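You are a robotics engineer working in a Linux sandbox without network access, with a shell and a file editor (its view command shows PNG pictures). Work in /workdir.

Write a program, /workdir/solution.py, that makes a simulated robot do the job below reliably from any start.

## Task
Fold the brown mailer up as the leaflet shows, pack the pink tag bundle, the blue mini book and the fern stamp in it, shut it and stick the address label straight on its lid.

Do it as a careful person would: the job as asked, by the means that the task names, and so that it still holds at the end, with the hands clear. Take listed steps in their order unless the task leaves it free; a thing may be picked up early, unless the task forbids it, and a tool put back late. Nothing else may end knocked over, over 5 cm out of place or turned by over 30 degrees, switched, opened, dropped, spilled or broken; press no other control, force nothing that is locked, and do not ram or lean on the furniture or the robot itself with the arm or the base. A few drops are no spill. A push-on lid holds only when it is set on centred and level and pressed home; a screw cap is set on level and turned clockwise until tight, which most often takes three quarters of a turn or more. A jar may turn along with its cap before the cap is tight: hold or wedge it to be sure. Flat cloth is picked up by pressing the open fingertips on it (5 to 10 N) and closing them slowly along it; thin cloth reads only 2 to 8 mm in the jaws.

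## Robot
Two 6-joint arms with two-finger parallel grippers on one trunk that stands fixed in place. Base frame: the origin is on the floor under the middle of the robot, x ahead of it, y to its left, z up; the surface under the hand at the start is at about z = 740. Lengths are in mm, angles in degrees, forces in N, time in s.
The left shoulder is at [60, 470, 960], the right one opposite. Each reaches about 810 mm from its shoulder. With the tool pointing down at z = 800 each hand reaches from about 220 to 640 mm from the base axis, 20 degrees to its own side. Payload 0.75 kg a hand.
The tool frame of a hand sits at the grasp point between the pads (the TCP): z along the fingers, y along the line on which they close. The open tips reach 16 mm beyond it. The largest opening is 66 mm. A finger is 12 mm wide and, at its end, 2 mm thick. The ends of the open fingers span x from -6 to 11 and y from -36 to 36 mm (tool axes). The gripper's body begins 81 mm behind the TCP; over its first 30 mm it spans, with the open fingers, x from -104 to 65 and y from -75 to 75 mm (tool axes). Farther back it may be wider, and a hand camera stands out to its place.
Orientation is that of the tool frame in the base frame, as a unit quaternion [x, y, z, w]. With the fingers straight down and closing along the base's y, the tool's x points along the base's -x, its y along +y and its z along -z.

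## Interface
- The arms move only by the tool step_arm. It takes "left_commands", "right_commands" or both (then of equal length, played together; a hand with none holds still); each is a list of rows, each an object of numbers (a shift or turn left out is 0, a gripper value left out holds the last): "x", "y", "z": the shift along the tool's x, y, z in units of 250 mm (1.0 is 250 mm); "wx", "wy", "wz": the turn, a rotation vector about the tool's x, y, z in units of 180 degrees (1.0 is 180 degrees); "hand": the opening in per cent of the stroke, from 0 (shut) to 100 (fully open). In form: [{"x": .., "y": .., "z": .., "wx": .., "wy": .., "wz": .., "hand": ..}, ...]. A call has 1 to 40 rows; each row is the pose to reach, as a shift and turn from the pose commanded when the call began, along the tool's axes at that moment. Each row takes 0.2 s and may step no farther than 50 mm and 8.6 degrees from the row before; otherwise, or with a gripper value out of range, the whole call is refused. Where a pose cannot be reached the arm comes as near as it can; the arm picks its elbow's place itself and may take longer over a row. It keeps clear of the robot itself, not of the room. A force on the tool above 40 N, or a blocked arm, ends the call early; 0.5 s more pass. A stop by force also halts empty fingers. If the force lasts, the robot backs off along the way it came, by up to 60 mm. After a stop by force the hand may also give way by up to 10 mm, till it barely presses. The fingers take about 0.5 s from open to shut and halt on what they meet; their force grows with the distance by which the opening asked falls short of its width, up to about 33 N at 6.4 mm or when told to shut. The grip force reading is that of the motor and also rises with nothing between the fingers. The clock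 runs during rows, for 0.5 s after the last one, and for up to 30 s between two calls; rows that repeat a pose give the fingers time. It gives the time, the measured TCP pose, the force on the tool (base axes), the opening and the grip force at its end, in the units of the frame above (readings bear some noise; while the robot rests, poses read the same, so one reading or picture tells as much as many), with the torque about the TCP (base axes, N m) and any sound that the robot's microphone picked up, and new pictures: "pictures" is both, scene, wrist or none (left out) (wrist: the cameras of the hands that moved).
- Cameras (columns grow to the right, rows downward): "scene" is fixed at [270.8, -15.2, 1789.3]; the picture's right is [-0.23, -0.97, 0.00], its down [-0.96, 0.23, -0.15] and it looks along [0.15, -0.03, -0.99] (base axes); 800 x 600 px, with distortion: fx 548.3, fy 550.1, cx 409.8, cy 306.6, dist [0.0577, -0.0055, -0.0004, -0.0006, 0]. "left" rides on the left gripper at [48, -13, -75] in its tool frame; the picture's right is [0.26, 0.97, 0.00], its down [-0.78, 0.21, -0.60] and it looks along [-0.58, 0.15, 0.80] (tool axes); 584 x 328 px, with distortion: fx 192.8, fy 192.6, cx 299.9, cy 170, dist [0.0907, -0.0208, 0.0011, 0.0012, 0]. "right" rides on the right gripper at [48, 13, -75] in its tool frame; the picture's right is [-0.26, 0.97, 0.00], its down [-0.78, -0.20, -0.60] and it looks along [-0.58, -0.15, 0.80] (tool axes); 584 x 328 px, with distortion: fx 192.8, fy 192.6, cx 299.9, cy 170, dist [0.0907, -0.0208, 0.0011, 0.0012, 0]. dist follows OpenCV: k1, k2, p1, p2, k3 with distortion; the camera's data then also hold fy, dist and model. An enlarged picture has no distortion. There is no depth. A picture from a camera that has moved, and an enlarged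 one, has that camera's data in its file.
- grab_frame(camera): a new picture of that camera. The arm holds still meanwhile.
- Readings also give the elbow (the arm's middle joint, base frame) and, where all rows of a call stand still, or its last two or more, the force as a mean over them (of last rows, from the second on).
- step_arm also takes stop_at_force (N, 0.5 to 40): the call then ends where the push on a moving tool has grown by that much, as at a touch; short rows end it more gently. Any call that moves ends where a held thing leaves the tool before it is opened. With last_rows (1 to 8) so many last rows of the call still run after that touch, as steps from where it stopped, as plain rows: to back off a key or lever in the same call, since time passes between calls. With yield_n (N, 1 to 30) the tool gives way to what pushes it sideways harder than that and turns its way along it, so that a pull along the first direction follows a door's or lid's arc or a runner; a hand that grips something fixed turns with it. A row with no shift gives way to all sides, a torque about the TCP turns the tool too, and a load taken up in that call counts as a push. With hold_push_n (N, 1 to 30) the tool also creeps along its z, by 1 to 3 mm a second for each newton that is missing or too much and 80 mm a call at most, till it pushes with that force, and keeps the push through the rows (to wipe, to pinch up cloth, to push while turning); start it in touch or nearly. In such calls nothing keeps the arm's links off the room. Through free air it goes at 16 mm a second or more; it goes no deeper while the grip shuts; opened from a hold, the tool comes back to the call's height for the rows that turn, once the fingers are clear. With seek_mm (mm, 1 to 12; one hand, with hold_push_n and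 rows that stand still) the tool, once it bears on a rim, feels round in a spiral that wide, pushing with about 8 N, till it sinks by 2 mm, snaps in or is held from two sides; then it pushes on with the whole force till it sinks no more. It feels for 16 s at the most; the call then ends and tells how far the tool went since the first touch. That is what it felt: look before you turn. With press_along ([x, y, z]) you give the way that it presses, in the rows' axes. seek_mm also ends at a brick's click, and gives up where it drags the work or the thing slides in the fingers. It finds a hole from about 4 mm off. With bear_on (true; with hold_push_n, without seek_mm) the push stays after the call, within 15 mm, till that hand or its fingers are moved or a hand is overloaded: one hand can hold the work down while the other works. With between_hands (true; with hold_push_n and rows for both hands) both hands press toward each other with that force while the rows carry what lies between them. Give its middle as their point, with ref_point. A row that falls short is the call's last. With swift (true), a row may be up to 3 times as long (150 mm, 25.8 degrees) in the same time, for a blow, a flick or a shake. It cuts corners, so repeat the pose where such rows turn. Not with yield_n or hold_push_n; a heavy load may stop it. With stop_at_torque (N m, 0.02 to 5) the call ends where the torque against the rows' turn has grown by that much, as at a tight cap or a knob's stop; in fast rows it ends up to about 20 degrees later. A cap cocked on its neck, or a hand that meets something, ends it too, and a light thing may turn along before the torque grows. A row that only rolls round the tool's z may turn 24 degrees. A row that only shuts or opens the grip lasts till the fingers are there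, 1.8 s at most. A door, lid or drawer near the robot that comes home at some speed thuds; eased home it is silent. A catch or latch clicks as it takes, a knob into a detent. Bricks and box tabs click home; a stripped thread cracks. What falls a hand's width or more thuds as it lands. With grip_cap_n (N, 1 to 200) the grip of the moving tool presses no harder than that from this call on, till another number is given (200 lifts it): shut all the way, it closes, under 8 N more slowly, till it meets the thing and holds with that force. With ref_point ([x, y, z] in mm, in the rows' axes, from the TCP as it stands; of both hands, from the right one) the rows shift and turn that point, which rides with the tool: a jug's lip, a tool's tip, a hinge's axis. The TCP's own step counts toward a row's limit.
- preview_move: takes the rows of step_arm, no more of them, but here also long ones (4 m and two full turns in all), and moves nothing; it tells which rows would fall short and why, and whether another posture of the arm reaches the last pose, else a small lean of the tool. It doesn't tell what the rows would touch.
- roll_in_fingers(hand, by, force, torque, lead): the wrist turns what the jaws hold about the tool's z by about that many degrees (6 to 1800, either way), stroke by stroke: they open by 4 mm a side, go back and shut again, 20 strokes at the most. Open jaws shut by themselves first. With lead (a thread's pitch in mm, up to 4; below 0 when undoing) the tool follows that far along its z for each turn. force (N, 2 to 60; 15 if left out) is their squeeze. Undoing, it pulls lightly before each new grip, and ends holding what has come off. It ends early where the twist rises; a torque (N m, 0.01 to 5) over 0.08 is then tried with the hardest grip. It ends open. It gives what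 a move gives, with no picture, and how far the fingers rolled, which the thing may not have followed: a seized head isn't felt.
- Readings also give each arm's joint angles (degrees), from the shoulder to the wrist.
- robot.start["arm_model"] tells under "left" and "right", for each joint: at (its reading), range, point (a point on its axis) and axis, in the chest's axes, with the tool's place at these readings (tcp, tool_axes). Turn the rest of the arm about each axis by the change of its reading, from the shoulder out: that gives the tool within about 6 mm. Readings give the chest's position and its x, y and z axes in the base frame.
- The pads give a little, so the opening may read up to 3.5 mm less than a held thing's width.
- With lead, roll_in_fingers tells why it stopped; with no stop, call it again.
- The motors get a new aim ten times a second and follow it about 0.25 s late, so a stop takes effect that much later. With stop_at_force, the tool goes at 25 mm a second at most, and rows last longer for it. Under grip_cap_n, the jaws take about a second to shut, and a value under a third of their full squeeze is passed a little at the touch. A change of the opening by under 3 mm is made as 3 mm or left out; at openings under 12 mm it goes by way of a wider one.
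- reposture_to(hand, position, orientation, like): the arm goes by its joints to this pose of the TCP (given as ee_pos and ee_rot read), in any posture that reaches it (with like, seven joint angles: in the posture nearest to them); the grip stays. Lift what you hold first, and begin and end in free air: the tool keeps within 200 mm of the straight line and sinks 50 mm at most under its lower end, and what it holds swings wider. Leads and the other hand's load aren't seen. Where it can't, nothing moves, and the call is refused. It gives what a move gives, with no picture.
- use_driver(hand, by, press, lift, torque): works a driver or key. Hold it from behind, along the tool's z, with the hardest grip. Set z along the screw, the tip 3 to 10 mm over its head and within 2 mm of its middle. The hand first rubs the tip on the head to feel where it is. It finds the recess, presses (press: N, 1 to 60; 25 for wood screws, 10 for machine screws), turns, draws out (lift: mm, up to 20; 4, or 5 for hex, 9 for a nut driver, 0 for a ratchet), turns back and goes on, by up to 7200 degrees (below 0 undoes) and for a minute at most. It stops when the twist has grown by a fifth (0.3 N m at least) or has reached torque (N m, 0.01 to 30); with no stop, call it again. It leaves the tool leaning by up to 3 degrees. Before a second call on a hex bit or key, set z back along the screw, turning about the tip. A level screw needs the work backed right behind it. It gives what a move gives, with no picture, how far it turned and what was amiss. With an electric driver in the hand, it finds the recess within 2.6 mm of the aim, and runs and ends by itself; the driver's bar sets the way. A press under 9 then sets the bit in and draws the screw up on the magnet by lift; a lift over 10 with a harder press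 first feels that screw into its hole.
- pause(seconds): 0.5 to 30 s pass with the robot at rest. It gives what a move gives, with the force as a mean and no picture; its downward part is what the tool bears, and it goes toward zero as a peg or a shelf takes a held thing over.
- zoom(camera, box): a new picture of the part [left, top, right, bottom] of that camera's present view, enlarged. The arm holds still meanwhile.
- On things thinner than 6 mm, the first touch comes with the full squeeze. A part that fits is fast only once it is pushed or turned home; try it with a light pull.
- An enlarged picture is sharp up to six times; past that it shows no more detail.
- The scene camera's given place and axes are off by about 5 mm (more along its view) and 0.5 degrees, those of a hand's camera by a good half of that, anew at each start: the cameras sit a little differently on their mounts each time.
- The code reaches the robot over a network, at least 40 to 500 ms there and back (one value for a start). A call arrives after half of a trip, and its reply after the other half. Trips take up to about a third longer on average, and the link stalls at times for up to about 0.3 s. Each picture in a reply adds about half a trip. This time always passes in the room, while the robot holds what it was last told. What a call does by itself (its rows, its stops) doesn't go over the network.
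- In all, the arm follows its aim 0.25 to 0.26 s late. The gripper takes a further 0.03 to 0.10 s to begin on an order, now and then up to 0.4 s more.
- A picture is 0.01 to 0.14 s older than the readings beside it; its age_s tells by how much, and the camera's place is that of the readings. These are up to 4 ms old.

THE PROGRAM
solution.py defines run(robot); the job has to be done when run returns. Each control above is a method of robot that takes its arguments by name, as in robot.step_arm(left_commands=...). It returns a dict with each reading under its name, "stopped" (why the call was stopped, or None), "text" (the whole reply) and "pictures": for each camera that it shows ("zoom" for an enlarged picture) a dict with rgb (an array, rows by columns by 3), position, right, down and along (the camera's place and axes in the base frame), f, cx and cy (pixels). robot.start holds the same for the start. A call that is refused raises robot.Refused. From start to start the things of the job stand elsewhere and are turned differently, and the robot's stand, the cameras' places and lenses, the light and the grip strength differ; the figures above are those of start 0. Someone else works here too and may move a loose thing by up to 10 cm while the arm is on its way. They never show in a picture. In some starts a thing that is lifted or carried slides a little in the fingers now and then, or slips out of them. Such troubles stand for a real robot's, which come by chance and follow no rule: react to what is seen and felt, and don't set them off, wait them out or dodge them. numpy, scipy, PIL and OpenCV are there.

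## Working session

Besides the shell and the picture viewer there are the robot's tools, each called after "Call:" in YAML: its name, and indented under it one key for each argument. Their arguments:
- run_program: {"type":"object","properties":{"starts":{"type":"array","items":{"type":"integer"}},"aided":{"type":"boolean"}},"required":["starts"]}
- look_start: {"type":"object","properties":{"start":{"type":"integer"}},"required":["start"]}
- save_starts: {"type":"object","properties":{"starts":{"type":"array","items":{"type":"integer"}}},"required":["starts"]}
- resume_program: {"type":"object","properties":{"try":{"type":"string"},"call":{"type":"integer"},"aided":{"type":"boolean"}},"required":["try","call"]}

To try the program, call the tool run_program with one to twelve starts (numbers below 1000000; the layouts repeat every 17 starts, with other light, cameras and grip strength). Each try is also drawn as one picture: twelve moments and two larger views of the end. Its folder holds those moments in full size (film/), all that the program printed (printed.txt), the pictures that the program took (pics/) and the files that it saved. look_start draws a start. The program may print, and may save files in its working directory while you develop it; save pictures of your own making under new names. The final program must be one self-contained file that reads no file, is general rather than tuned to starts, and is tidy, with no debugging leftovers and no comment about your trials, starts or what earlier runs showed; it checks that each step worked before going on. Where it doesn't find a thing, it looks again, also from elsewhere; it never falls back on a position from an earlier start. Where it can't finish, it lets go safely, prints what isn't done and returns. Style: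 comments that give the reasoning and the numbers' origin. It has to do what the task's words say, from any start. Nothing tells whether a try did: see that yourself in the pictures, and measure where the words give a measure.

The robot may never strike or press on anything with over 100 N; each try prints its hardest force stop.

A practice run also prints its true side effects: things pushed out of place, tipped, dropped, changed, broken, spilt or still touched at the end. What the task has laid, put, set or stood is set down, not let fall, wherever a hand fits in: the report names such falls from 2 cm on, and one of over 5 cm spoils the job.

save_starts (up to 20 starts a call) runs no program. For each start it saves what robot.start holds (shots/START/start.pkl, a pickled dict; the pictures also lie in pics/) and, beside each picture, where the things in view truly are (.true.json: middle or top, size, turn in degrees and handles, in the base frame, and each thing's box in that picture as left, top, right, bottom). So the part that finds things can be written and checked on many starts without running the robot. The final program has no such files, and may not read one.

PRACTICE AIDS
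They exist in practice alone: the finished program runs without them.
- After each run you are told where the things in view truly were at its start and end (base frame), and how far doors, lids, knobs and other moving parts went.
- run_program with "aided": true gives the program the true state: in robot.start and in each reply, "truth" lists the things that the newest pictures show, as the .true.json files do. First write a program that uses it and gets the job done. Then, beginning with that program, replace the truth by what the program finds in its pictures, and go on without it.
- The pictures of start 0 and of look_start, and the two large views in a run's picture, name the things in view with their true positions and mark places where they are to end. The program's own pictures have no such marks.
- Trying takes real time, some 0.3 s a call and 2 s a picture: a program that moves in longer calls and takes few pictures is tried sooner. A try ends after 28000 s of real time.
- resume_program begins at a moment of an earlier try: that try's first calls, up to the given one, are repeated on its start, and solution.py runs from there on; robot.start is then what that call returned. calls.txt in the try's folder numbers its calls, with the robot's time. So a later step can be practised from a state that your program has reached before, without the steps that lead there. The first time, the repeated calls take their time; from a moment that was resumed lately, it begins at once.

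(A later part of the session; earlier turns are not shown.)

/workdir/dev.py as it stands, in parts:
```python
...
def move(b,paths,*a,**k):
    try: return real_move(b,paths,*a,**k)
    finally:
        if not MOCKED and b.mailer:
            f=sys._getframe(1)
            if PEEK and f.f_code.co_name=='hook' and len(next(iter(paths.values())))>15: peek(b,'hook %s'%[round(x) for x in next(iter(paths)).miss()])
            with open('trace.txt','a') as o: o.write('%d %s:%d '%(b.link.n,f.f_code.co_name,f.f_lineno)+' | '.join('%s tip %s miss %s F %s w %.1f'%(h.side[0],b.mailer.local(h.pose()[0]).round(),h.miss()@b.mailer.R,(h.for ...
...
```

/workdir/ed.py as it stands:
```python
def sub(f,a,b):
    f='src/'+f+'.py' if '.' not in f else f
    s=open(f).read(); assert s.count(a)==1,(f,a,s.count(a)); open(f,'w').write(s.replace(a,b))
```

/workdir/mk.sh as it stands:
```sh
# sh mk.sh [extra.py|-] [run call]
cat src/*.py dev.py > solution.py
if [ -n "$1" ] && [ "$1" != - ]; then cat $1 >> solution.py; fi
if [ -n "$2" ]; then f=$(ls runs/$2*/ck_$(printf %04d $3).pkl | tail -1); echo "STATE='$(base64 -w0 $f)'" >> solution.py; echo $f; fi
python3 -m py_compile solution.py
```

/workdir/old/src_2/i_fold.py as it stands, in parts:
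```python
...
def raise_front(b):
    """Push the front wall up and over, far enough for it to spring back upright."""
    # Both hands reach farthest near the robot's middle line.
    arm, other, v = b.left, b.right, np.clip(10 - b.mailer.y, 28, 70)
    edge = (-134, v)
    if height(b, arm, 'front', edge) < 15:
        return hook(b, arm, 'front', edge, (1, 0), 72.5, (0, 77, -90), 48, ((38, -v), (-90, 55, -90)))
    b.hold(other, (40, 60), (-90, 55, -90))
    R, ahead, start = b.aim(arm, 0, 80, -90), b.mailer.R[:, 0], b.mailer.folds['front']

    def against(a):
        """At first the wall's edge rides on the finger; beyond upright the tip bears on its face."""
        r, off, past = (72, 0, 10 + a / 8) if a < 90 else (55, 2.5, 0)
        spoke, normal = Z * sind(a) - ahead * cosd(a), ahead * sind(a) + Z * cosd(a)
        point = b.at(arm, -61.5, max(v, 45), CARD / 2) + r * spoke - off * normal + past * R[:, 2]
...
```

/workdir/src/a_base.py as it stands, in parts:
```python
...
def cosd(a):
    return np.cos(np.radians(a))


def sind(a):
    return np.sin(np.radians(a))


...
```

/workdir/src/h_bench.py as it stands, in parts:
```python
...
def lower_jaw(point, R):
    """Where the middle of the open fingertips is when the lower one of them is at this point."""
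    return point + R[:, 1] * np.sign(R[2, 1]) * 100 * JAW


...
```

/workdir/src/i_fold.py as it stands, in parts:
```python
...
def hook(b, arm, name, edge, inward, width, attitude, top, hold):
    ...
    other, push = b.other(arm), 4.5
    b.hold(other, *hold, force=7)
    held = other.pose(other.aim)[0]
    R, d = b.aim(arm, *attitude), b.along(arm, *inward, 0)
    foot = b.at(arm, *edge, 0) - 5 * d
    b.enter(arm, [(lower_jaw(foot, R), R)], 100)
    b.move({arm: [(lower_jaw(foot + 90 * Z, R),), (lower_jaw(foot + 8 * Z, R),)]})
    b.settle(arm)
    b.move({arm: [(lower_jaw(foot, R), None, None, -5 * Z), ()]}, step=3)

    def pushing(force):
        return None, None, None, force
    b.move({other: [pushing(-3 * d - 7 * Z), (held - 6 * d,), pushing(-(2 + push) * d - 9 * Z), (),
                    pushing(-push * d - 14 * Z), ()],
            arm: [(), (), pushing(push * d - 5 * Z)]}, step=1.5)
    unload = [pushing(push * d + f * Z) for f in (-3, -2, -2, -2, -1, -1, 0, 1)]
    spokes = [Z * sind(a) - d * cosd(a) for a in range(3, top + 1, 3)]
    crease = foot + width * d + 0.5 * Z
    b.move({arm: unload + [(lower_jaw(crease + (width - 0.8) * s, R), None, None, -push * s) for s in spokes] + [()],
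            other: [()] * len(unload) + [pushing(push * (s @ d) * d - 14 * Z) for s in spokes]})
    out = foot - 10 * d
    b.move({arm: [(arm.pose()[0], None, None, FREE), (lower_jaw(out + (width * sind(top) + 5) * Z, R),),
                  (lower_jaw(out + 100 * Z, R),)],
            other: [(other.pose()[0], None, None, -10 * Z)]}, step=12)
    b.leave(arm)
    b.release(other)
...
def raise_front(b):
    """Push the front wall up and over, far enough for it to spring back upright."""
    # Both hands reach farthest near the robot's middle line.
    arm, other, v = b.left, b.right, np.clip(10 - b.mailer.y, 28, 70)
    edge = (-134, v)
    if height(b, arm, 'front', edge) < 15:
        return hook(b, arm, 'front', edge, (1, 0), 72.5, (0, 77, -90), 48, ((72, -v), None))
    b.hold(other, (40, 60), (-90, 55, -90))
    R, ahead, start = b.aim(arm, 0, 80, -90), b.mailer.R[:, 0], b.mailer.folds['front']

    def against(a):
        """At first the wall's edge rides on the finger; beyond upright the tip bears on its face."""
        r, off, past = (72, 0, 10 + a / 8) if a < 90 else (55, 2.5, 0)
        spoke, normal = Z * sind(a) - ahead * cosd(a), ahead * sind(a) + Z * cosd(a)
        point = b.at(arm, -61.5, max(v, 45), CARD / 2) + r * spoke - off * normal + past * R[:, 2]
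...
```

```bash
cd /workdir; cat ed.py; cat > /tmp/e1.py <<'EOF'
from ed import sub
f='src/i_fold.py'
sub(f,"""    b.move({arm: [(lower_jaw(foot, R), None, None, -5 * Z), ()]}, step=3)
""","""    b.move({arm: [(lower_jaw(foot - Z, R), None, None, -4 * Z), ()]}, step=3)
""")
sub(f,"pushing(push * d - 5 * Z)]}, step=1.5)","pushing(push * d - 4 * Z)]}, step=1.5)")
sub(f,"""    unload = [pushing(push * d + f * Z) for f in (-3, -2, -2, -2, -1, -1, 0, 1)]
    spokes = [Z * sind(a) - d * cosd(a) for a in range(3, top + 1, 3)]
""","""    # Rising by a millimetre turns the joints' friction round. The finger is then unloaded
    # so slowly that it creeps right up to the edge before it leaves the mat.
    unload = [(lower_jaw(foot, R), None, None, push * d - f * Z) for f in np.linspace(6, 0, 13)]
    spokes = [Z * sind(a) - d * cosd(a) for a in (0.5, 1, 1.5, 2, 3, 4, *range(6, top + 1, 3))]
""")
sub(f,"48, ((72, -v), None))","48, ((38, -v), (-90, 55, -90)))")
EOF
PYTHONPATH=. python3 /tmp/e1.py; sh mk.sh x1.py; python3 mock.py 0 7 2>&1 | grep -v '^     \|^  from' | tail -30; sh mk.sh; cat src/j_pack.py
```

```text
def sub(f,a,b):
    f='src/'+f+'.py' if '.' not in f else f
    s=open(f).read(); assert s.count(a)==1,(f,a,s.count(a)); open(f,'w').write(s.replace(a,b))
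place (410, -10, 0) 410 -30
MOCK call 34 move<move<hook hands near 13.0
place (322, -10, 1) 322 -18
place (322, -5, 1) 322 -21
place (322, -18, 0) 322 -22
place (330, 25, 0) 330 25
MOCK call 602 move<move<stick_label right platform [ 189. -117.  837.]
The mailer is folded, packed, shut and labelled.

start 0 t 1299 calls 632
place (410, -10, 0) 410 -10
place (322, -10, 1) 322 -10
MOCK call 135 move<move<bend_back left limit [  28.   66.   51.   63.   93. -123.]
place (322, -5, 1) 322 -5
place (322, -10, 0) 322 -10
place (330, 25, 0) 330 25
The mailer is folded, packed, shut and labelled.

start 7 t 1307 calls 633


# ---------------------------------------------------------------- packing and shutting
def pack(b, name):
    """Lay one thing in the middle of the box, on top of those that are there."""
    arm = b.left
    b.release(arm)
    thing = find_item(b, name)

    def hand(heading):
        """Leaning by 8 degrees keeps the camera clear of the open lid."""
        return pointing(heading, 82, 180)

    def way_in():
        level = CARD + sum(ITEMS[done][2] for done in b.packed)
        return [(b.mailer.at(4, v, w), hand(b.mailer.yaw)) for v, w in ((190, 130), (0, 115), (0, level + 13), (0, level + 5))]

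    def way_up(flip):
        return [(thing.centre + (w - thing.size[2] / 2) * Z, hand(thing.yaw + flip)) for w in (120, 30, 5)]
    rating, q, flip = max(((*arm.posture_for(way_up(flip) + way_up(flip)[:1] + way_in()), flip) for flip in (0, 180)),
                          key=lambda option: option[0])
    if rating < -2:
        raise Failed('the %s is out of reach' % name)
    b.repose(arm, q)
    b.duty[arm], arm.opening = 'working', min(100, (thing.size[1] + 20) / (2 * JAW))
    b.move({arm: [(way_up(flip)[0][0] - 50 * Z,)]})
    seen = check_item(b, arm, name, thing)
    seen.yaw = thing.yaw + wrap(seen.yaw - thing.yaw, 180)
    thing = b.things[name] = seen
    above, near, down = way_up(flip)
    b.move({arm: [near]})
    b.settle(arm)
    b.move({arm: [down]}, step=8)
    b.settle(arm)
    b.grip(arm, 8)

    def held():
        # The pads give by up to 3.5 mm.
        if not -5 < arm.width - thing.size[1] < 4:
            raise Failed('the %s is not between the jaws' % name)
    held()
    arm.carrying = True
    b.move({arm: [above] + way_in()[:1]}, step=20)
    held()
    b.look()
    _, over, near, down = way_in()
    b.move({arm: [over]}, step=20)
    b.settle(arm)
    held()
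    b.move({arm: [near]}, step=12)
    b.settle(arm)
    b.move({arm: [down, (None, None, None, -2 * Z), ()]}, step=4)
    held()
    arm.carrying = False
    b.ungrip(arm, (thing.size[1] + 10) / (2 * JAW))
    b.leave(arm, over[0], way_in()[0][0])
    b.look()
    b.packed.append(name)
    del b.things[name]


def fold_flap(b):
    """Crease the tuck flap no further than tucking needs: its spring is what holds the lid shut."""
    arm = b.left
    b.clamp(b.right, Mailer(*HOME) if b.mailer.apart(Mailer(*HOME)) > 15 else None)

    def grip(a, flip, opening=0, back=0):
        R, t = b.panel('flap', {'flap': a})
        z = vec(-sind(15), -cosd(15), 0)
        return R @ (vec(300, 62, CARD / 2) - back * z) + t, R @ axes(z, flip * Z), opening
    start, top = b.mailer.folds['flap'], 112
    flip = max((1, -1), key=lambda flip: arm.posture_for(
        [grip(start, flip, back=90)] + [grip(a, flip) for a in (start, 55, top)])[0])
    b.enter(arm, [grip(start, flip, back=90)] + [grip(a, flip) for a in (start, 55, top, 62)], 60)
    b.move({arm: [grip(start, flip, 60, back) for back in (90, 30, 0)]})
    b.settle(arm)
    b.move({arm: [grip(start, flip, opening) for opening in (40, 20, 0, 0, 0)]})
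    if not 0.8 < arm.width < 7:
        raise Failed('the flap is not between the jaws')
    b.move({arm: [grip(a, flip) for a in np.linspace(start, top, 13)[1:]]}, step=12)
    b.settle(arm)
    b.move({arm: [grip(a, flip) for a in np.linspace(top - 10, 62, 5)]}, step=12)
    b.ungrip(arm, 40)
    b.leave(arm, grip(62, flip, back=90)[0])
    b.look({'flap': 60, 'lid': b.mailer.folds['lid']})


def fold_wing(b, arm):
    """Push a wing round with one finger, then squeeze it flat on the lid so that it stays past square."""
    name = named('wing', arm)
    b.clamp(b.other(arm))
    lid, t = b.panel('lid', {})
    R = lid @ axes(vec(-sind(25), -arm.sign * cosd(25), 0), Z)
    R = R @ turn(180 * Z) if R[2, 0] > 0 else R

    def behind(a, out=0, push=False):
        """The front finger behind the wing; while pushing it leads by what the lid and the arm give."""
        r = np.interp(a, (0, 60, 90, 140), (52, 54, 50, 45))
        lead, force = np.interp(a, (-15, 15, 60, 100), (0, 7, 7, 0)), np.interp(a, (-15, 15, 140), (0, 0.8, 1.2))
        point = vec(194, arm.sign * (81.7 + r * cosd(a) + out), CARD / 2 + r * sind(a) + push * lead - 100 * JAW)
        return lid @ point + t, R, 100, push * force * lid @ vec(0, -arm.sign * sind(a), cosd(a))
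    start = min(b.mailer.folds[name], 90) - 15
    sweep = [behind(a, push=True) for a in np.linspace(start, 135, 11)[1:]]
    b.enter(arm, sweep, 100)
    b.move({arm: [behind(start, 70), behind(start)]})
    b.settle(arm)
    b.move({arm: sweep}, step=10)
    flat = lid @ vec(194, arm.sign * 42, 1.5 * CARD) + t
    b.move({arm: [(flat, R, 30, FREE), (flat, R, 0), (), ()]}, step=6, grip_cap_n=6)
    b.wait(3)
    if not 4 < arm.width < 14:
        raise Failed('wing and lid are not between the jaws')
    b.ungrip(arm, 30)
    b.move({arm: [behind(135), behind(110), behind(90), behind(90, 70)]}, step=12)
    b.leave(arm)
    b.look({name: 100, 'lid': b.mailer.folds['lid']})


def shut_lid(b):
    """One hand spans lid and flap, swings them down and tucks the flap in behind the front wall."""
    arm = b.right
    b.steady(b.left)

    def on_lid(a, r, off=0):
        return b.mailer.copy({'lid': a}).point('lid', 255 - r, -25, -off)

    def span(rear, front, tilt):
        d = (rear - front) @ b.mailer.R
        R = b.mailer.R @ turn(Y * np.degrees(np.arctan2(-d[2], d[0]))) @ pointing(90, tilt)
        return (rear + front) / 2, R, min(100, np.linalg.norm(d) / (2 * JAW))

    def both(a, flap, r, off=0, tilt=66):
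        """One fingertip on the lid, r from the flap's crease, and one on the flap."""
        return span(on_lid(a, r, off), b.mailer.copy({'lid': a, 'flap': flap}).point('flap', 295, -25, 0), tilt)

    def lid_only(a, r):
        return span(on_lid(a, r), on_lid(a, r) - b.mailer.R @ vec(66, 0, 6), 66)
    start = b.mailer.folds['lid']
    swing = [both(a, 86 + a / 5, 12 + a * a / 90) for a in (10, 25, 40, 48) if a > start + 4]
    # The open lid is at the end of the arm's reach, and leaning toward the shoulder gains some.
    first = arm.choose([both(start, 86 + start / 5, 12 + max(start, 0) ** 2 / 90, 8, tilt) for tilt in (66, 60, 54, 48)],
                       lambda pose: [(pose[0] + 42 * Z, pose[1]), pose])
    b.enter(arm, [(first[0] + 42 * Z, first[1]), first, *swing, both(66, 120, 40), lid_only(90, 25)], first[2])
    b.move({arm: [(b.at(arm, 20, 200, 235),), (first[0] + 42 * Z,)]})
    b.settle(arm)
    b.move({arm: [first] + swing}, step=8)
    b.settle(arm)
    # The flap must be at 106 degrees as it passes the front wall; the jaws' play takes up the rest.
    tuck = [both(50, 108, 40), both(50, 124, 38), ()] + [both(a, 124, 38) for a in (55, 60, 66)]
    b.move({arm: tuck + [both(66, 100, 40), lid_only(67, 38)]}, step=5)
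    b.look({'lid': 67, 'flap': 105})
    if b.mailer.point('flap', 320, 0) @ b.mailer.R[:, 0] < b.mailer.point('front', -134, 0) @ b.mailer.R[:, 0]:
        raise Failed('the flap is outside the front wall')
    b.move({arm: [lid_only(72, 35), lid_only(80, 30), lid_only(88, 25)]}, step=5)
    b.move({arm: [(*lid_only(90, 25), -8 * Z), (), ()]}, step=3)
    b.leave(arm, lid_only(90, 25)[0] + 100 * Z)
    b.release(b.left)
    b.look({'lid': 91, 'flap': 88})


def shut_box(b):
    b.until(lambda: b.mailer.folds['flap'] > 45, lambda: fold_flap(b))
    for arm in b.arms:
        b.until(lambda: b.mailer.folds[named('wing', arm)] > 88, lambda: fold_wing(b, arm))
    b.release(*b.arms)
    b.look()
    b.until(lambda: b.mailer.folds['lid'] > 86, lambda: shut_lid(b))


# ---------------------------------------------------------------- the label
def label_hand(heading, slope, swivel, roll):
    """Jaws on the faces of a label that slopes down along its length; the fingers come in askew by swivel."""
    R = pointing(heading, slope, roll)
    return turn(R[:, 1] * np.sign(R[2, 1]) * swivel) @ R


def stick_label(b):
    """Peel the label off the feeder by its free end, and roll it down on the lid from the far end on."""
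    arm, other = b.right, b.left
    label = find_label(b)
    length, bite = label.size[0] - 11, 11 - label.size[0] / 2

    def on_lid(u, w):
        return b.mailer.at(u, LABEL_PLACE, 75 + w)

    def poses(style):
        R, placing = label_hand(label.yaw, 30, *style), label_hand(b.mailer.yaw, 38, *style)
        grip = label.at(bite, 0)
        return [(grip - 50 * R[:, 2] + 90 * Z, R), (label.at(bite - 45, 0), R), (grip, R), (grip + 110 * Z, R),
                (on_lid(-14, 95), placing), (on_lid(bite, 7), placing), (on_lid(-60, 9), placing)]
    style = max(((swivel, roll) for swivel in (35, 22, 48) for roll in (90, -90)),
                key=lambda style: round(arm.posture_for(poses(style))[0]))
    b.swing(arm, *poses(style)[0], poses(style)[1:])
    b.duty[arm], arm.opening = 'working', 45
    b.move({arm: [poses(style)[1]]})
    b.settle(arm)
    label = b.things['label'] = check_label(b, arm, label)
    _, before, grip, _, over, _, _ = poses(style)
    b.move({arm: [before, grip]}, step=8)
    b.settle(arm)
    b.move({arm: [(grip[0] + 4 * Z,)]})
    b.grip(arm, 10)
    # 63 mm of the label stick to the liner; the part that is free is kept straight, at 33 degrees.
    b.move({arm: [(label.at(-18 + min(k, 63) - (16 + k) * cosd(33), 0) + (16 + k) * sind(33) * Z,)
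                  for k in (5, 10, 20, 30, 45, 63, 75, 90)]}, step=4)
    b.look()
    b.move({arm: [(arm.pose(arm.aim)[0] + 45 * Z,), (on_lid(-14, 95), label_hand(b.mailer.yaw, 38, *style))]}, step=15)
    b.settle(arm)
    shift, skew = label_in_hand(b, arm, label_hand(b.mailer.yaw, 38, *style))
    R = label_hand(b.mailer.yaw - skew, 38, *style)
    for slope in (46, 38, 28, 16, 5):
        b.move({arm: [(on_lid(46 - length * cosd(min(slope, 38)), length * sind(slope)) - shift, R)]}, step=4)
        b.settle(arm)
    # The other hand holds the label down while the finger slides out from under the glue.
    R = b.aim(other, -90, 60)
    b.press({other: (on_lid(22, 0), R)}, 5)
    b.ungrip(arm, 15)
    b.move({arm: [(on_lid(u, 9) - shift,) for u in (-40, -50, -60)]}, step=3)
    b.move({arm: [(on_lid(-66, 55),), (b.mailer.at(-50, -150, 150),)]})
    b.duty[arm], b.duty[other] = 'away', 'lid'
    b.stuck = True


def smooth_label(b):
    """Press the label down all over, two spots at a time, from the middle outward."""
    arm = b.left
    b.release(arm)
    b.look()
    R = b.aim(arm, -90, 66)
    b.enter(arm, [(b.mailer.at(0, LABEL_PLACE, 80), R)], 0)
    b.move({arm: [(b.mailer.at(0, LABEL_PLACE, 130),)]})
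    for v in (0, 21, -21):
        for u, opening in ((0, 40), (7, 100), (-7, 100)):
            spot = b.mailer.at(u, LABEL_PLACE + v, 76)
            b.move({arm: [(spot + 10 * Z, R, opening)]}, step=10)
            b.move({arm: [(spot,), (None, None, None, -6 * Z), (), (None, None, None, FREE), (spot + 10 * Z,)]}, step=4)
    b.leave(arm, arm.pose()[0] + 60 * Z)


def run(robot):
    b = Bench(robot)
    steps = [('finding the things', survey), ('folding the mailer', fold_box),
             *[('packing the ' + name, lambda b, name=name: b.until(lambda: name in b.packed, lambda: pack(b, name), 6))
               for name in ITEMS],
             ('shutting the mailer', shut_box),
             ('sticking the label on', lambda b: b.until(lambda: b.stuck, lambda: stick_label(b))),
             ('smoothing the label', smooth_label)]
    for i, (_, step) in enumerate(steps):
        try:
            step(b)
        except (Failed, robot.Refused) as trouble:
            print('Stopped: %s. Not done: %s.' % (trouble, ', '.join(what for what, _ in steps[i:])))
            b.let_go()
            return
    print('The mailer is folded, packed, shut and labelled.')
```

Call:
run_program:
  starts: [0,2,4,7,9,11]
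  aided: true

```text
start 0: the program ran to its end; ended at 437 s after 270 calls; force stops 0; side effects: none; picture: runs/052_start0/film.png
truly, at the start (base frame, mm): brown mailer middle [313.0, -26.0, 741.0], turned -113.0 degrees; pink tag bundle middle [476.0, 286.0, 748.0], turned -85.0 degrees; brown mailer inside top [317.0, -27.0, 743.0], turned -113.0 degrees; blue mini book middle [567.0, 329.0, 748.0], turned -153.0 degrees; fern stamp middle [393.0, 274.0, 748.0], turned 42.0 degrees; address label middle [495.0, -374.0, 815.0], turned -71.0 degrees; brown mailer left inner wall middle [394.0, 167.0, 741.0], turned to 0.0 degrees (shut 90.0, open 0.0); brown mailer left wall top middle [379.0, 131.0, 741.0], turned to 0.0 degrees (shut 90.0, open 0.0); brown mailer right back ear middle [357.0, -172.0, 741.0], turned to 0.0 degrees (shut 90.0, open 0.0); brown mailer right outer wall middle [263.0, -146.0, 741.0], turned to 0.0 degrees (shut 90.0, open 0.0); brown mailer back wall middle [404.0, -64.0, 741.0], turned to -0.0 degrees (shut 90.0, open 0.0); brown mailer right wall top middle [248.0, -182.0, 741.0], turned to 0.0 degrees (shut 90.0, open 0.0); brown mailer left outer wall middle [363.0, 94.0, 741.0], turned to 0.0 degrees (shut 90.0, open 0.0); brown mailer right inner wall middle [233.0, -219.0, 741.0], turned to 0.0 degrees (shut 90.0, open 0.0); brown mailer right lid wing middle [451.0, -202.0, 741.0], turned to 0.0 degrees (shut 90.0, open 0.0); brown mailer right front ear middle [179.0, -97.0, 741.0], turned to -0.0 degrees (shut 90.0, open 0.0)
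truly, at the end (base frame, mm): brown mailer middle [393.0, -27.0, 741.0], turned -89.0 degrees; pink tag bundle middle [476.0, 286.0, 748.0], turned -85.0 degrees; brown mailer inside top [397.0, -27.0, 743.0], turned -89.0 degrees; blue mini book middle [567.0, 329.0, 748.0], turned -153.0 degrees; fern stamp middle [393.0, 274.0, 748.0], turned 42.0 degrees; address label middle [495.0, -374.0, 815.0], turned -71.0 degrees; brown mailer right inner wall middle [395.0, -236.0, 742.0], turned to -0.0 degrees (shut 90.0, open 0.0); brown mailer left inner wall middle [391.0, 182.0, 742.0], turned to -0.0 degrees (shut 90.0, open 0.0); brown mailer right wall top middle [395.0, -197.0, 742.0], turned to 0.0 degrees (shut 90.0, open 0.0); brown mailer left wall top middle [391.0, 143.0, 742.0], turned to 0.0 degrees (shut 90.0, open 0.0); label feeder middle [531.0, -362.0, 777.0], turned -71.0 degrees; brown mailer right front ear middle [297.0, -146.0, 742.0], turned to 0.0 degrees (shut 90.0, open 0.0); brown mailer right outer wall middle [394.0, -157.0, 742.0], turned to 0.0 degrees (shut 90.0, open 0.0); brown mailer left front ear middle [295.0, 89.0, 742.0], turned to 0.0 degrees (shut 90.0, open 0.0); brown mailer left outer wall middle [392.0, 103.0, 742.0], turned to 0.0 degrees (shut 90.0, open 0.0); brown mailer right back ear middle [491.0, -144.0, 742.0], turned to 0.0 degrees (shut 90.0, open 0.0)
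truly, parts that move: brown mailer left inner wall turns from 90 (shut) to 0 (open) degrees: 0 at the start, 0 to 0 on the way, -0 at the end; brown mailer left wall top turns from 90 (shut) to 0 (open) degrees: 0 at the start, 0 to 0 on the way, 0 at the end; brown mailer right back ear turns from 90 (shut) to 0 (open) degrees: 0 at the start, 0 to 0 on the way, 0 at the end; brown mailer right outer wall turns from 90 (shut) to 0 (open) degrees: 0 at the start, 0 to 0 on the way, 0 at the end; brown mailer back wall turns from 90 (shut) to 0 (open) degrees: -0 at the start, -0 to -0 on the way, 0 at the end; brown mailer right wall top turns from 90 (shut) to 0 (open) degrees: 0 at the start, 0 to 0 on the way, 0 at the end; brown mailer left outer wall turns from 90 (shut) to 0 (open) degrees: 0 at the start, 0 to 0 on the way, 0 at the end; brown mailer right inner wall turns from 90 (shut) to 0 (open) degrees: 0 at the start, 0 to 0 on the way, -0 at the end

start 2: the program ran to its end; ended at 477 s after 293 calls; force stops 0; side effects: none; picture: runs/052_start2/film.png
truly, at the start (base frame, mm): brown mailer middle [288.0, 17.0, 741.0], turned -87.0 degrees; pink tag bundle middle [434.0, 333.0, 748.0], turned -90.0 degrees; brown mailer inside top [292.0, 17.0, 743.0], turned -87.0 degrees; blue mini book middle [545.0, 329.0, 748.0], turned 68.0 degrees; fern stamp middle [336.0, 392.0, 748.0], turned -90.0 degrees; address label middle [378.0, -333.0, 815.0], turned -109.0 degrees; brown mailer right outer wall middle [295.0, -113.0, 741.0], turned to 0.0 degrees (shut 90.0, open 0.0); brown mailer front wall middle [191.0, 11.0, 741.0], turned to 0.0 degrees (shut 90.0, open 0.0); brown mailer back wall middle [386.0, 22.0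, 741.0], turned to -0.0 degrees (shut 90.0, open 0.0); brown mailer right front ear middle [198.0, -106.0, 741.0], turned to -0.0 degrees (shut 90.0, open 0.0); brown mailer right back ear middle [391.0, -96.0, 741.0], turned to 0.0 degrees (shut 90.0, open 0.0); brown mailer right wall top middle [297.0, -153.0, 741.0], turned to 0.0 degrees (shut 90.0, open 0.0); brown mailer left outer wall middle [281.0, 146.0, 741.0], turned to 0.0 degrees (shut 90.0, open 0.0); brown mailer right inner wall middle [299.0, -192.0, 741.0], turned to 0.0 degrees (shut 90.0, open 0.0); brown mailer left front ear middle [185.0, 129.0, 741.0], turned to -0.0 degrees (shut 90.0, open 0.0); brown mailer left back ear middle [379.0, 139.0, 741.0], turned to 0.0 degrees (shut 90.0, open 0.0)
truly, at the end (base frame, mm): brown mailer middle [399.0, -13.0, 741.0], turned -90.0 degrees; pink tag bundle middle [434.0, 333.0, 748.0], turned -90.0 degrees; brown mailer inside top [403.0, -13.0, 743.0], turned -90.0 degrees; blue mini book middle [545.0, 329.0, 748.0], turned 68.0 degrees; fern stamp middle [336.0, 392.0, 748.0], turned -90.0 degrees; address label middle [378.0, -333.0, 815.0], turned -109.0 degrees; label feeder middle [414.0, -345.0, 777.0], turned -109.0 degrees; brown mailer right inner wall middle [399.0, -223.0, 742.0], turned to -0.0 degrees (shut 90.0, open 0.0); brown mailer left inner wall middle [400.0, 196.0, 742.0], turned to -0.0 degrees (shut 90.0, open 0.0); brown mailer right wall top middle [399.0, -183.0, 742.0], turned to 0.0 degrees (shut 90.0, open 0.0); brown mailer left wall top middle [400.0, 156.0, 742.0], turned to 0.0 degrees (shut 90.0, open 0.0); brown mailer right front ear middle [302.0, -131.0, 742.0], turned to 0.0 degrees (shut 90.0, open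 0.0); brown mailer left front ear middle [303.0, 104.0, 742.0], turned to 0.0 degrees (shut 90.0, open 0.0); brown mailer right outer wall middle [399.0, -143.0, 741.0], turned to -0.0 degrees (shut 90.0, open 0.0); brown mailer left outer wall middle [400.0, 117.0, 741.0], turned to -0.0 degrees (shut 90.0, open 0.0); brown mailer right back ear middle [496.0, -131.0, 742.0], turned to 0.0 degrees (shut 90.0, open 0.0)
truly, parts that move: brown mailer right outer wall turns from 90 (shut) to 0 (open) degrees: 0 at the start, 0 to 0 on the way, -0 at the end; brown mailer front wall turns from 90 (shut) to 0 (open) degrees: 0 at the start, 0 to 0.1 on the way, 0 at the end; brown mailer back wall turns from 90 (shut) to 0 (open) degrees: -0 at the start, -0 to -0 on the way, 0 at the end; brown mailer right front ear turns from 90 (shut) to 0 (open) degrees: -0 at the start, -0 to -0 on the way, 0 at the end; brown mailer right back ear turns from 90 (shut) to 0 (open) degrees: 0 at the start, 0 to 0 on the way, 0 at the end; brown mailer right wall top turns from 90 (shut) to 0 (open) degrees: 0 at the start, 0 to 0 on the way, 0 at the end; brown mailer left outer wall turns from 90 (shut) to 0 (open) degrees: 0 at the start, 0 to 0 on the way, -0 at the end; brown mailer right inner wall turns from 90 (shut) to 0 (open) degrees: 0 at the start, 0 to 0 on the way, -0 at the end

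start 4: the program ran to its end; ended at 864 s after 468 calls; force stops 0; side effects: none; picture: runs/052_start4/film.png
truly, at the start (base frame, mm): brown mailer middle [301.0, -63.0, 741.0], turned -77.0 degrees; pink tag bundle middle [423.0, 306.0, 748.0], turned -69.0 degrees; brown mailer inside top [305.0, -62.0, 743.0], turned -77.0 degrees; blue mini book middle [547.0, 287.0, 748.0], turned 21.0 degrees; fern stamp middle [307.0, 278.0, 748.0], turned -53.0 degrees; address label middle [362.0, -446.0, 815.0], turned -112.0 degrees; brown mailer left back ear middle [368.0, 74.0, 741.0], turned to 0.0 degrees (shut 90.0, open 0.0); brown mailer left lid wing middle [465.0, 88.0, 741.0], turned to 0.0 degrees (shut 90.0, open 0.0); brown mailer left inner wall middle [253.0, 141.0, 741.0], turned to 0.0 degrees (shut 90.0, open 0.0); brown mailer back wall middle [397.0, -40.0, 741.0], turned to -0.0 degrees (shut 90.0, open 0.0); brown mailer left wall top middle [262.0, 103.0, 741.0], turned to 0.0 degrees (shut 90.0, open 0.0); brown mailer right outer wall middle [331.0, -189.0, 741.0], turned to 0.0 degrees (shut 90.0, open 0.0); brown mailer right back ear middle [422.0, -155.0, 741.0], turned to 0.0 degrees (shut 90.0, open 0.0); brown mailer left outer wall middle [271.0, 64.0, 741.0], turned to 0.0 degrees (shut 90.0, open 0.0); brown mailer right wall top middle [340.0, -228.0, 741.0], turned to 0.0 degrees (shut 90.0, open 0.0); brown mailer front wall middle [206.0, -85.0, 741.0], turned to 0.0 degrees (shut 90.0, open 0.0)
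truly, at the end (base frame, mm): brown mailer middle [326.0, -17.0, 742.0], turned -90.0 degrees; pink tag bundle middle [423.0, 306.0, 748.0], turned -69.0 degrees; brown mailer inside top [330.0, -17.0, 743.0], turned -90.0 degrees; blue mini book middle [547.0, 287.0, 748.0], turned 21.0 degrees; fern stamp middle [307.0, 278.0, 748.0], turned -53.0 degrees; address label middle [362.0, -446.0, 815.0], turned -112.0 degrees; brown mailer right inner wall middle [326.0, -226.0, 742.0], turned to -0.0 degrees (shut 90.0, open 0.0); label feeder middle [398.0, -460.0, 777.0], turned -112.0 degrees; brown mailer left inner wall middle [327.0, 192.0, 742.0], turned to -0.0 degrees (shut 90.0, open 0.0); brown mailer right wall top middle [326.0, -187.0, 742.0], turned to 0.0 degrees (shut 90.0, open 0.0); brown mailer left wall top middle [327.0, 153.0, 742.0], turned to 0.0 degrees (shut 90.0, open 0.0); brown mailer left front ear middle [256.0, 100.0, 776.0], turned to -15.7 degrees (shut 90.0, open 0.0); brown mailer right front ear middle [256.0, -133.0, 776.0], turned to -15.7 degrees (shut 90.0, open 0.0); brown mailer right outer wall middle [326.0, -147.0, 742.0], turned to 0.0 degrees (shut 90.0, open 0.0); brown mailer left outer wall middle [327.0, 113.0, 742.0], turned to 0.0 degrees (shut 90.0, open 0.0); brown mailer right back ear middle [423.0, -135.0, 742.0], turned to 0.0 degrees (shut 90.0, open 0.0)
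truly, parts that move: brown mailer left back ear turns from 90 (shut) to 0 (open) degrees: 0 at the start, 0 to 0 on the way, 0 at the end; brown mailer left lid wing turns from 90 (shut) to 0 (open) degrees: 0 at the start, 0 to 0.1 on the way, -0 at the end; brown mailer left inner wall turns from 90 (shut) to 0 (open) degrees: 0 at the start, 0 to 0 on the way, -0 at the end; brown mailer back wall turns from 90 (shut) to 0 (open) degrees: -0 at the start, -0 to 0.1 on the way, 0 at the end; brown mailer left wall top turns from 90 (shut) to 0 (open) degrees: 0 at the start, 0 to 0 on the way, 0 at the end; brown mailer right outer wall turns from 90 (shut) to 0 (open) degrees: 0 at the start, 0 to 0 on the way, 0 at the end; brown mailer right back ear turns from 90 (shut) to 0 (open) degrees: 0 at the start, 0 to 0 on the way, 0 at the end; brown mailer left outer wall turns from 90 (shut) to 0 (open) degrees: 0 at the start, 0 to 0 on the way, 0 at the end

start 7: the program ran to its end; ended at 473 s after 294 calls; force stops 0; side effects: none; picture: runs/052_start7/film.png
truly, at the start (base frame, mm): brown mailer middle [311.0, -17.0, 741.0], turned -67.0 degrees; pink tag bundle middle [466.0, 357.0, 748.0], turned -101.0 degrees; brown mailer inside top [314.0, -15.0, 743.0], turned -67.0 degrees; blue mini book middle [568.0, 340.0, 748.0], turned -75.0 degrees; fern stamp middle [354.0, 334.0, 748.0], turned -9.0 degrees; address label middle [494.0, -429.0, 815.0], turned -53.0 degrees; brown mailer right outer wall middle [360.0, -137.0, 741.0], turned to 0.0 degrees (shut 90.0, open 0.0); brown mailer right wall top middle [376.0, -173.0, 741.0], turned to 0.0 degrees (shut 90.0, open 0.0); brown mailer right front ear middle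 [266.0, -162.0, 741.0], turned to -0.0 degrees (shut 90.0, open 0.0); brown mailer right back ear middle [445.0, -88.0, 741.0], turned to 0.0 degrees (shut 90.0, open 0.0); brown mailer front wall middle [220.0, -54.0, 741.0], turned to 0.0 degrees (shut 90.0, open 0.0); brown mailer back wall middle [401.0, 21.0, 741.0], turned to -0.0 degrees (shut 90.0, open 0.0); brown mailer right inner wall middle [391.0, -210.0, 741.0], turned to 0.0 degrees (shut 90.0, open 0.0); brown mailer left lid wing middle [448.0, 159.0, 741.0], turned to 0.0 degrees (shut 90.0, open 0.0); brown mailer left back ear middle [355.0, 129.0, 741.0], turned to 0.0 degrees (shut 90.0, open 0.0); brown mailer right lid wing middle [532.0, -43.0, 741.0], turned to 0.0 degrees (shut 90.0, open 0.0)
truly, at the end (base frame, mm): brown mailer middle [395.0, -6.0, 741.0], turned -90.0 degrees; pink tag bundle middle [466.0, 357.0, 748.0], turned -101.0 degrees; brown mailer inside top [399.0, -6.0, 743.0], turned -90.0 degrees; blue mini book middle [568.0, 340.0, 748.0], turned -75.0 degrees; fern stamp middle [354.0, 334.0, 748.0], turned -9.0 degrees; address label middle [494.0, -429.0, 815.0], turned -53.0 degrees; brown mailer right inner wall middle [395.0, -215.0, 742.0], turned to -0.0 degrees (shut 90.0, open 0.0); brown mailer left inner wall middle [395.0, 203.0, 742.0], turned to -0.0 degrees (shut 90.0, open 0.0); brown mailer right wall top middle [395.0, -176.0, 742.0], turned to 0.0 degrees (shut 90.0, open 0.0); brown mailer left wall top middle [395.0, 164.0, 742.0], turned to 0.0 degrees (shut 90.0, open 0.0); brown mailer left front ear middle [298.0, 112.0, 742.0], turned to 0.0 degrees (shut 90.0, open 0.0); brown mailer right front ear middle [298.0, -124.0, 742.0], turned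 to 0.0 degrees (shut 90.0, open 0.0); label feeder middle [525.0, -406.0, 777.0], turned -53.0 degrees; brown mailer right outer wall middle [395.0, -136.0, 742.0], turned to 0.0 degrees (shut 90.0, open 0.0); brown mailer left outer wall middle [395.0, 124.0, 742.0], turned to 0.0 degrees (shut 90.0, open 0.0); brown mailer right back ear middle [492.0, -123.0, 742.0], turned to 0.0 degrees (shut 90.0, open 0.0)
truly, parts that move: brown mailer right outer wall turns from 90 (shut) to 0 (open) degrees: 0 at the start, 0 to 0 on the way, 0 at the end; brown mailer right wall top turns from 90 (shut) to 0 (open) degrees: 0 at the start, 0 to 0 on the way, 0 at the end; brown mailer right front ear turns from 90 (shut) to 0 (open) degrees: -0 at the start, -0 to -0 on the way, 0 at the end; brown mailer right back ear turns from 90 (shut) to 0 (open) degrees: 0 at the start, 0 to 0 on the way, 0 at the end; brown mailer front wall turns from 90 (shut) to 0 (open) degrees: 0 at the start, 0 to 0.3 on the way, 0 at the end; brown mailer back wall turns from 90 (shut) to 0 (open) degrees: -0 at the start, -0 to -0 on the way, 0 at the end; brown mailer right inner wall turns from 90 (shut) to 0 (open) degrees: 0 at the start, 0 to 0 on the way, -0 at the end; brown mailer left lid wing turns from 90 (shut) to 0 (open) degrees: 0 at the start, 0 to 0 on the way, 0 at the end

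start 9: the program ran to its end; ended at 559 s after 276 calls; force stops 0; side effects: none; picture: runs/052_start9/film.png
truly, at the start (base frame, mm): brown mailer middle [366.0, -118.0, 741.0], turned -114.0 degrees; pink tag bundle middle [452.0, 308.0, 748.0], turned 137.0 degrees; brown mailer inside top [369.0, -120.0, 743.0], turned -114.0 degrees; blue mini book middle [579.0, 289.0, 748.0], turned 81.0 degrees; fern stamp middle [362.0, 216.0, 748.0], turned 84.0 degrees; address label middle [424.0, -454.0, 815.0], turned -60.0 degrees; brown mailer left inner wall middle [450.0, 73.0, 741.0], turned to 0.0 degrees (shut 90.0, open 0.0); brown mailer left wall top middle [434.0, 37.0, 741.0], turned to 0.0 degrees (shut 90.0, open 0.0); brown mailer left front ear middle [324.0, 28.0, 741.0], turned to -0.0 degrees (shut 90.0, open 0.0); brown mailer left outer wall middle [418.0, 1.0, 741.0], turned to 0.0 degrees (shut 90.0, open 0.0); brown mailer front wall middle [276.0, -79.0, 741.0], turned to 0.0 degrees (shut 90.0, open 0.0); brown mailer left back ear middle [501.0, -50.0, 741.0], turned to 0.0 degrees (shut 90.0, open 0.0); brown mailer right front ear middle [230.0, -187.0, 741.0], turned to -0.0 degrees (shut 90.0, open 0.0); brown mailer right outer wall middle [313.0, -237.0, 741.0], turned to 0.0 degrees (shut 90.0, open 0.0); brown mailer right wall top middle [297.0, -274.0, 741.0], turned to 0.0 degrees (shut 90.0, open 0.0); brown mailer back wall middle [455.0, -158.0, 741.0], turned to -0.0 degrees (shut 90.0, open 0.0)
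truly, at the end (base frame, mm): brown mailer middle [397.0, -87.0, 742.0], turned -86.0 degrees; pink tag bundle middle [452.0, 308.0, 748.0], turned 137.0 degrees; brown mailer inside top [401.0, -86.0, 743.0], turned -86.0 degrees; blue mini book middle [579.0, 289.0, 748.0], turned 81.0 degrees; fern stamp middle [362.0, 216.0, 748.0], turned 84.0 degrees; address label middle [424.0, -454.0, 815.0], turned -60.0 degrees; label feeder middle [457.0, -435.0, 777.0], turned -60.0 degrees; brown mailer right inner wall middle [412.0, -295.0, 742.0], turned to -0.0 degrees (shut 90.0, open 0.0); brown mailer right wall top middle [409.0, -256.0, 742.0], turned to 0.0 degrees (shut 90.0, open 0.0); brown mailer left inner wall middle [381.0, 122.0, 742.0], turned to -0.0 degrees (shut 90.0, open 0.0); brown mailer right front ear middle [309.0, -211.0, 742.0], turned to 0.0 degrees (shut 90.0, open 0.0); brown mailer right outer wall middle [406.0, -216.0, 741.0], turned to -0.0 degrees (shut 90.0, open 0.0); brown mailer left wall top middle [384.0, 83.0, 742.0], turned to 0.0 degrees (shut 90.0, open 0.0); brown mailer left outer wall middle [387.0, 43.0, 742.0], turned to 0.0 degrees (shut 90.0, open 0.0); brown mailer left front ear middle [291.0, 24.0, 742.0], turned to 0.0 degrees (shut 90.0, open 0.0); brown mailer right back ear middle [502.0, -197.0, 742.0], turned to 0.0 degrees (shut 90.0, open 0.0)
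truly, parts that move: brown mailer left inner wall turns from 90 (shut) to 0 (open) degrees: 0 at the start, 0 to 0 on the way, -0 at the end; brown mailer left wall top turns from 90 (shut) to 0 (open) degrees: 0 at the start, 0 to 0 on the way, 0 at the end; brown mailer left front ear turns from 90 (shut) to 0 (open) degrees: -0 at the start, -0 to -0 on the way, 0 at the end; brown mailer left outer wall turns from 90 (shut) to 0 (open) degrees: 0 at the start, 0 to 0 on the way, 0 at the end; brown mailer front wall turns from 90 (shut) to 0 (open) degrees: 0 at the start, 0 to 0.1 on the way, 0 at the end; brown mailer left back ear turns from 90 (shut) to 0 (open) degrees: 0 at the start, 0 to 0 on the way, 0 at the end; brown mailer right front ear turns from 90 (shut) to 0 (open) degrees: -0 at the start, -0 to -0 on the way, 0 at the end; brown mailer right outer wall turns from 90 (shut) to 0 (open) degrees: 0 at the start, 0 to 0 on the way, -0 at the end

start 11: the program ran to its end; ended at 423 s after 270 calls; force stops 0; side effects: none; picture: runs/052_start11/film.png
truly, at the start (base frame, mm): brown mailer middle [289.0, -8.0, 741.0], turned -91.0 degrees; pink tag bundle middle [397.0, 358.0, 748.0], turned -95.0 degrees; brown mailer inside top [293.0, -8.0, 743.0], turned -91.0 degrees; blue mini book middle [518.0, 405.0, 748.0], turned 115.0 degrees; fern stamp middle [317.0, 384.0, 748.0], turned 22.0 degrees; address label middle [415.0, -287.0, 815.0], turned -93.0 degrees; brown mailer left inner wall middle [291.0, 202.0, 741.0], turned to 0.0 degrees (shut 90.0, open 0.0); brown mailer left wall top middle [290.0, 162.0, 741.0], turned to 0.0 degrees (shut 90.0, open 0.0); brown mailer front wall middle [191.0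, -7.0, 741.0], turned to 0.0 degrees (shut 90.0, open 0.0); brown mailer back wall middle [387.0, -9.0, 741.0], turned to -0.0 degrees (shut 90.0, open 0.0); brown mailer right outer wall middle [287.0, -138.0, 741.0], turned to 0.0 degrees (shut 90.0, open 0.0); brown mailer left outer wall middle [290.0, 122.0, 741.0], turned to 0.0 degrees (shut 90.0, open 0.0); brown mailer right front ear middle [191.0, -124.0, 741.0], turned to -0.0 degrees (shut 90.0, open 0.0); brown mailer right back ear middle [384.0, -126.0, 741.0], turned to 0.0 degrees (shut 90.0, open 0.0); brown mailer left front ear middle [193.0, 111.0, 741.0], turned to -0.0 degrees (shut 90.0, open 0.0); brown mailer left back ear middle [386.0, 109.0, 741.0], turned to 0.0 degrees (shut 90.0, open 0.0)
truly, at the end (base frame, mm): brown mailer middle [386.0, 26.0, 742.0], turned -88.0 degrees; pink tag bundle middle [397.0, 358.0, 748.0], turned -95.0 degrees; brown mailer inside top [390.0, 26.0, 743.0], turned -88.0 degrees; blue mini book middle [518.0, 405.0, 748.0], turned 115.0 degrees; fern stamp middle [317.0, 384.0, 748.0], turned 22.0 degrees; address label middle [415.0, -287.0, 815.0], turned -93.0 degrees; label feeder middle [453.0, -289.0, 777.0], turned -93.0 degrees; brown mailer left inner wall middle [378.0, 235.0, 742.0], turned to -0.0 degrees (shut 90.0, open 0.0); brown mailer right inner wall middle [394.0, -183.0, 742.0], turned to -0.0 degrees (shut 90.0, open 0.0); brown mailer left wall top middle [380.0, 195.0, 742.0], turned to 0.0 degrees (shut 90.0, open 0.0); brown mailer right wall top middle [393.0, -144.0, 742.0], turned to 0.0 degrees (shut 90.0, open 0.0); brown mailer left outer wall middle [381.0, 156.0, 742.0], turned to 0.0 degrees (shut 90.0, open 0.0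); brown mailer right front ear middle [294.0, -96.0, 742.0], turned to 0.0 degrees (shut 90.0, open 0.0); brown mailer left front ear middle [285.0, 140.0, 742.0], turned to 0.0 degrees (shut 90.0, open 0.0); brown mailer right outer wall middle [391.0, -104.0, 742.0], turned to 0.0 degrees (shut 90.0, open 0.0); brown mailer left back ear middle [478.0, 147.0, 742.0], turned to 0.0 degrees (shut 90.0, open 0.0)
truly, parts that move: brown mailer left inner wall turns from 90 (shut) to 0 (open) degrees: 0 at the start, 0 to 0 on the way, -0 at the end; brown mailer left wall top turns from 90 (shut) to 0 (open) degrees: 0 at the start, 0 to 0 on the way, 0 at the end; brown mailer front wall turns from 90 (shut) to 0 (open) degrees: 0 at the start, 0 to 0.2 on the way, 0 at the end; brown mailer back wall turns from 90 (shut) to 0 (open) degrees: -0 at the start, -0 to -0 on the way, 0 at the end; brown mailer right outer wall turns from 90 (shut) to 0 (open) degrees: 0 at the start, 0 to 0 on the way, 0 at the end; brown mailer left outer wall turns from 90 (shut) to 0 (open) degrees: 0 at the start, 0 to 0 on the way, 0 at the end; brown mailer right front ear turns from 90 (shut) to 0 (open) degrees: -0 at the start, -0 to -0 on the way, 0 at the end; brown mailer right back ear turns from 90 (shut) to 0 (open) degrees: 0 at the start, 0 to 0 on the way, 0 at the end
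```

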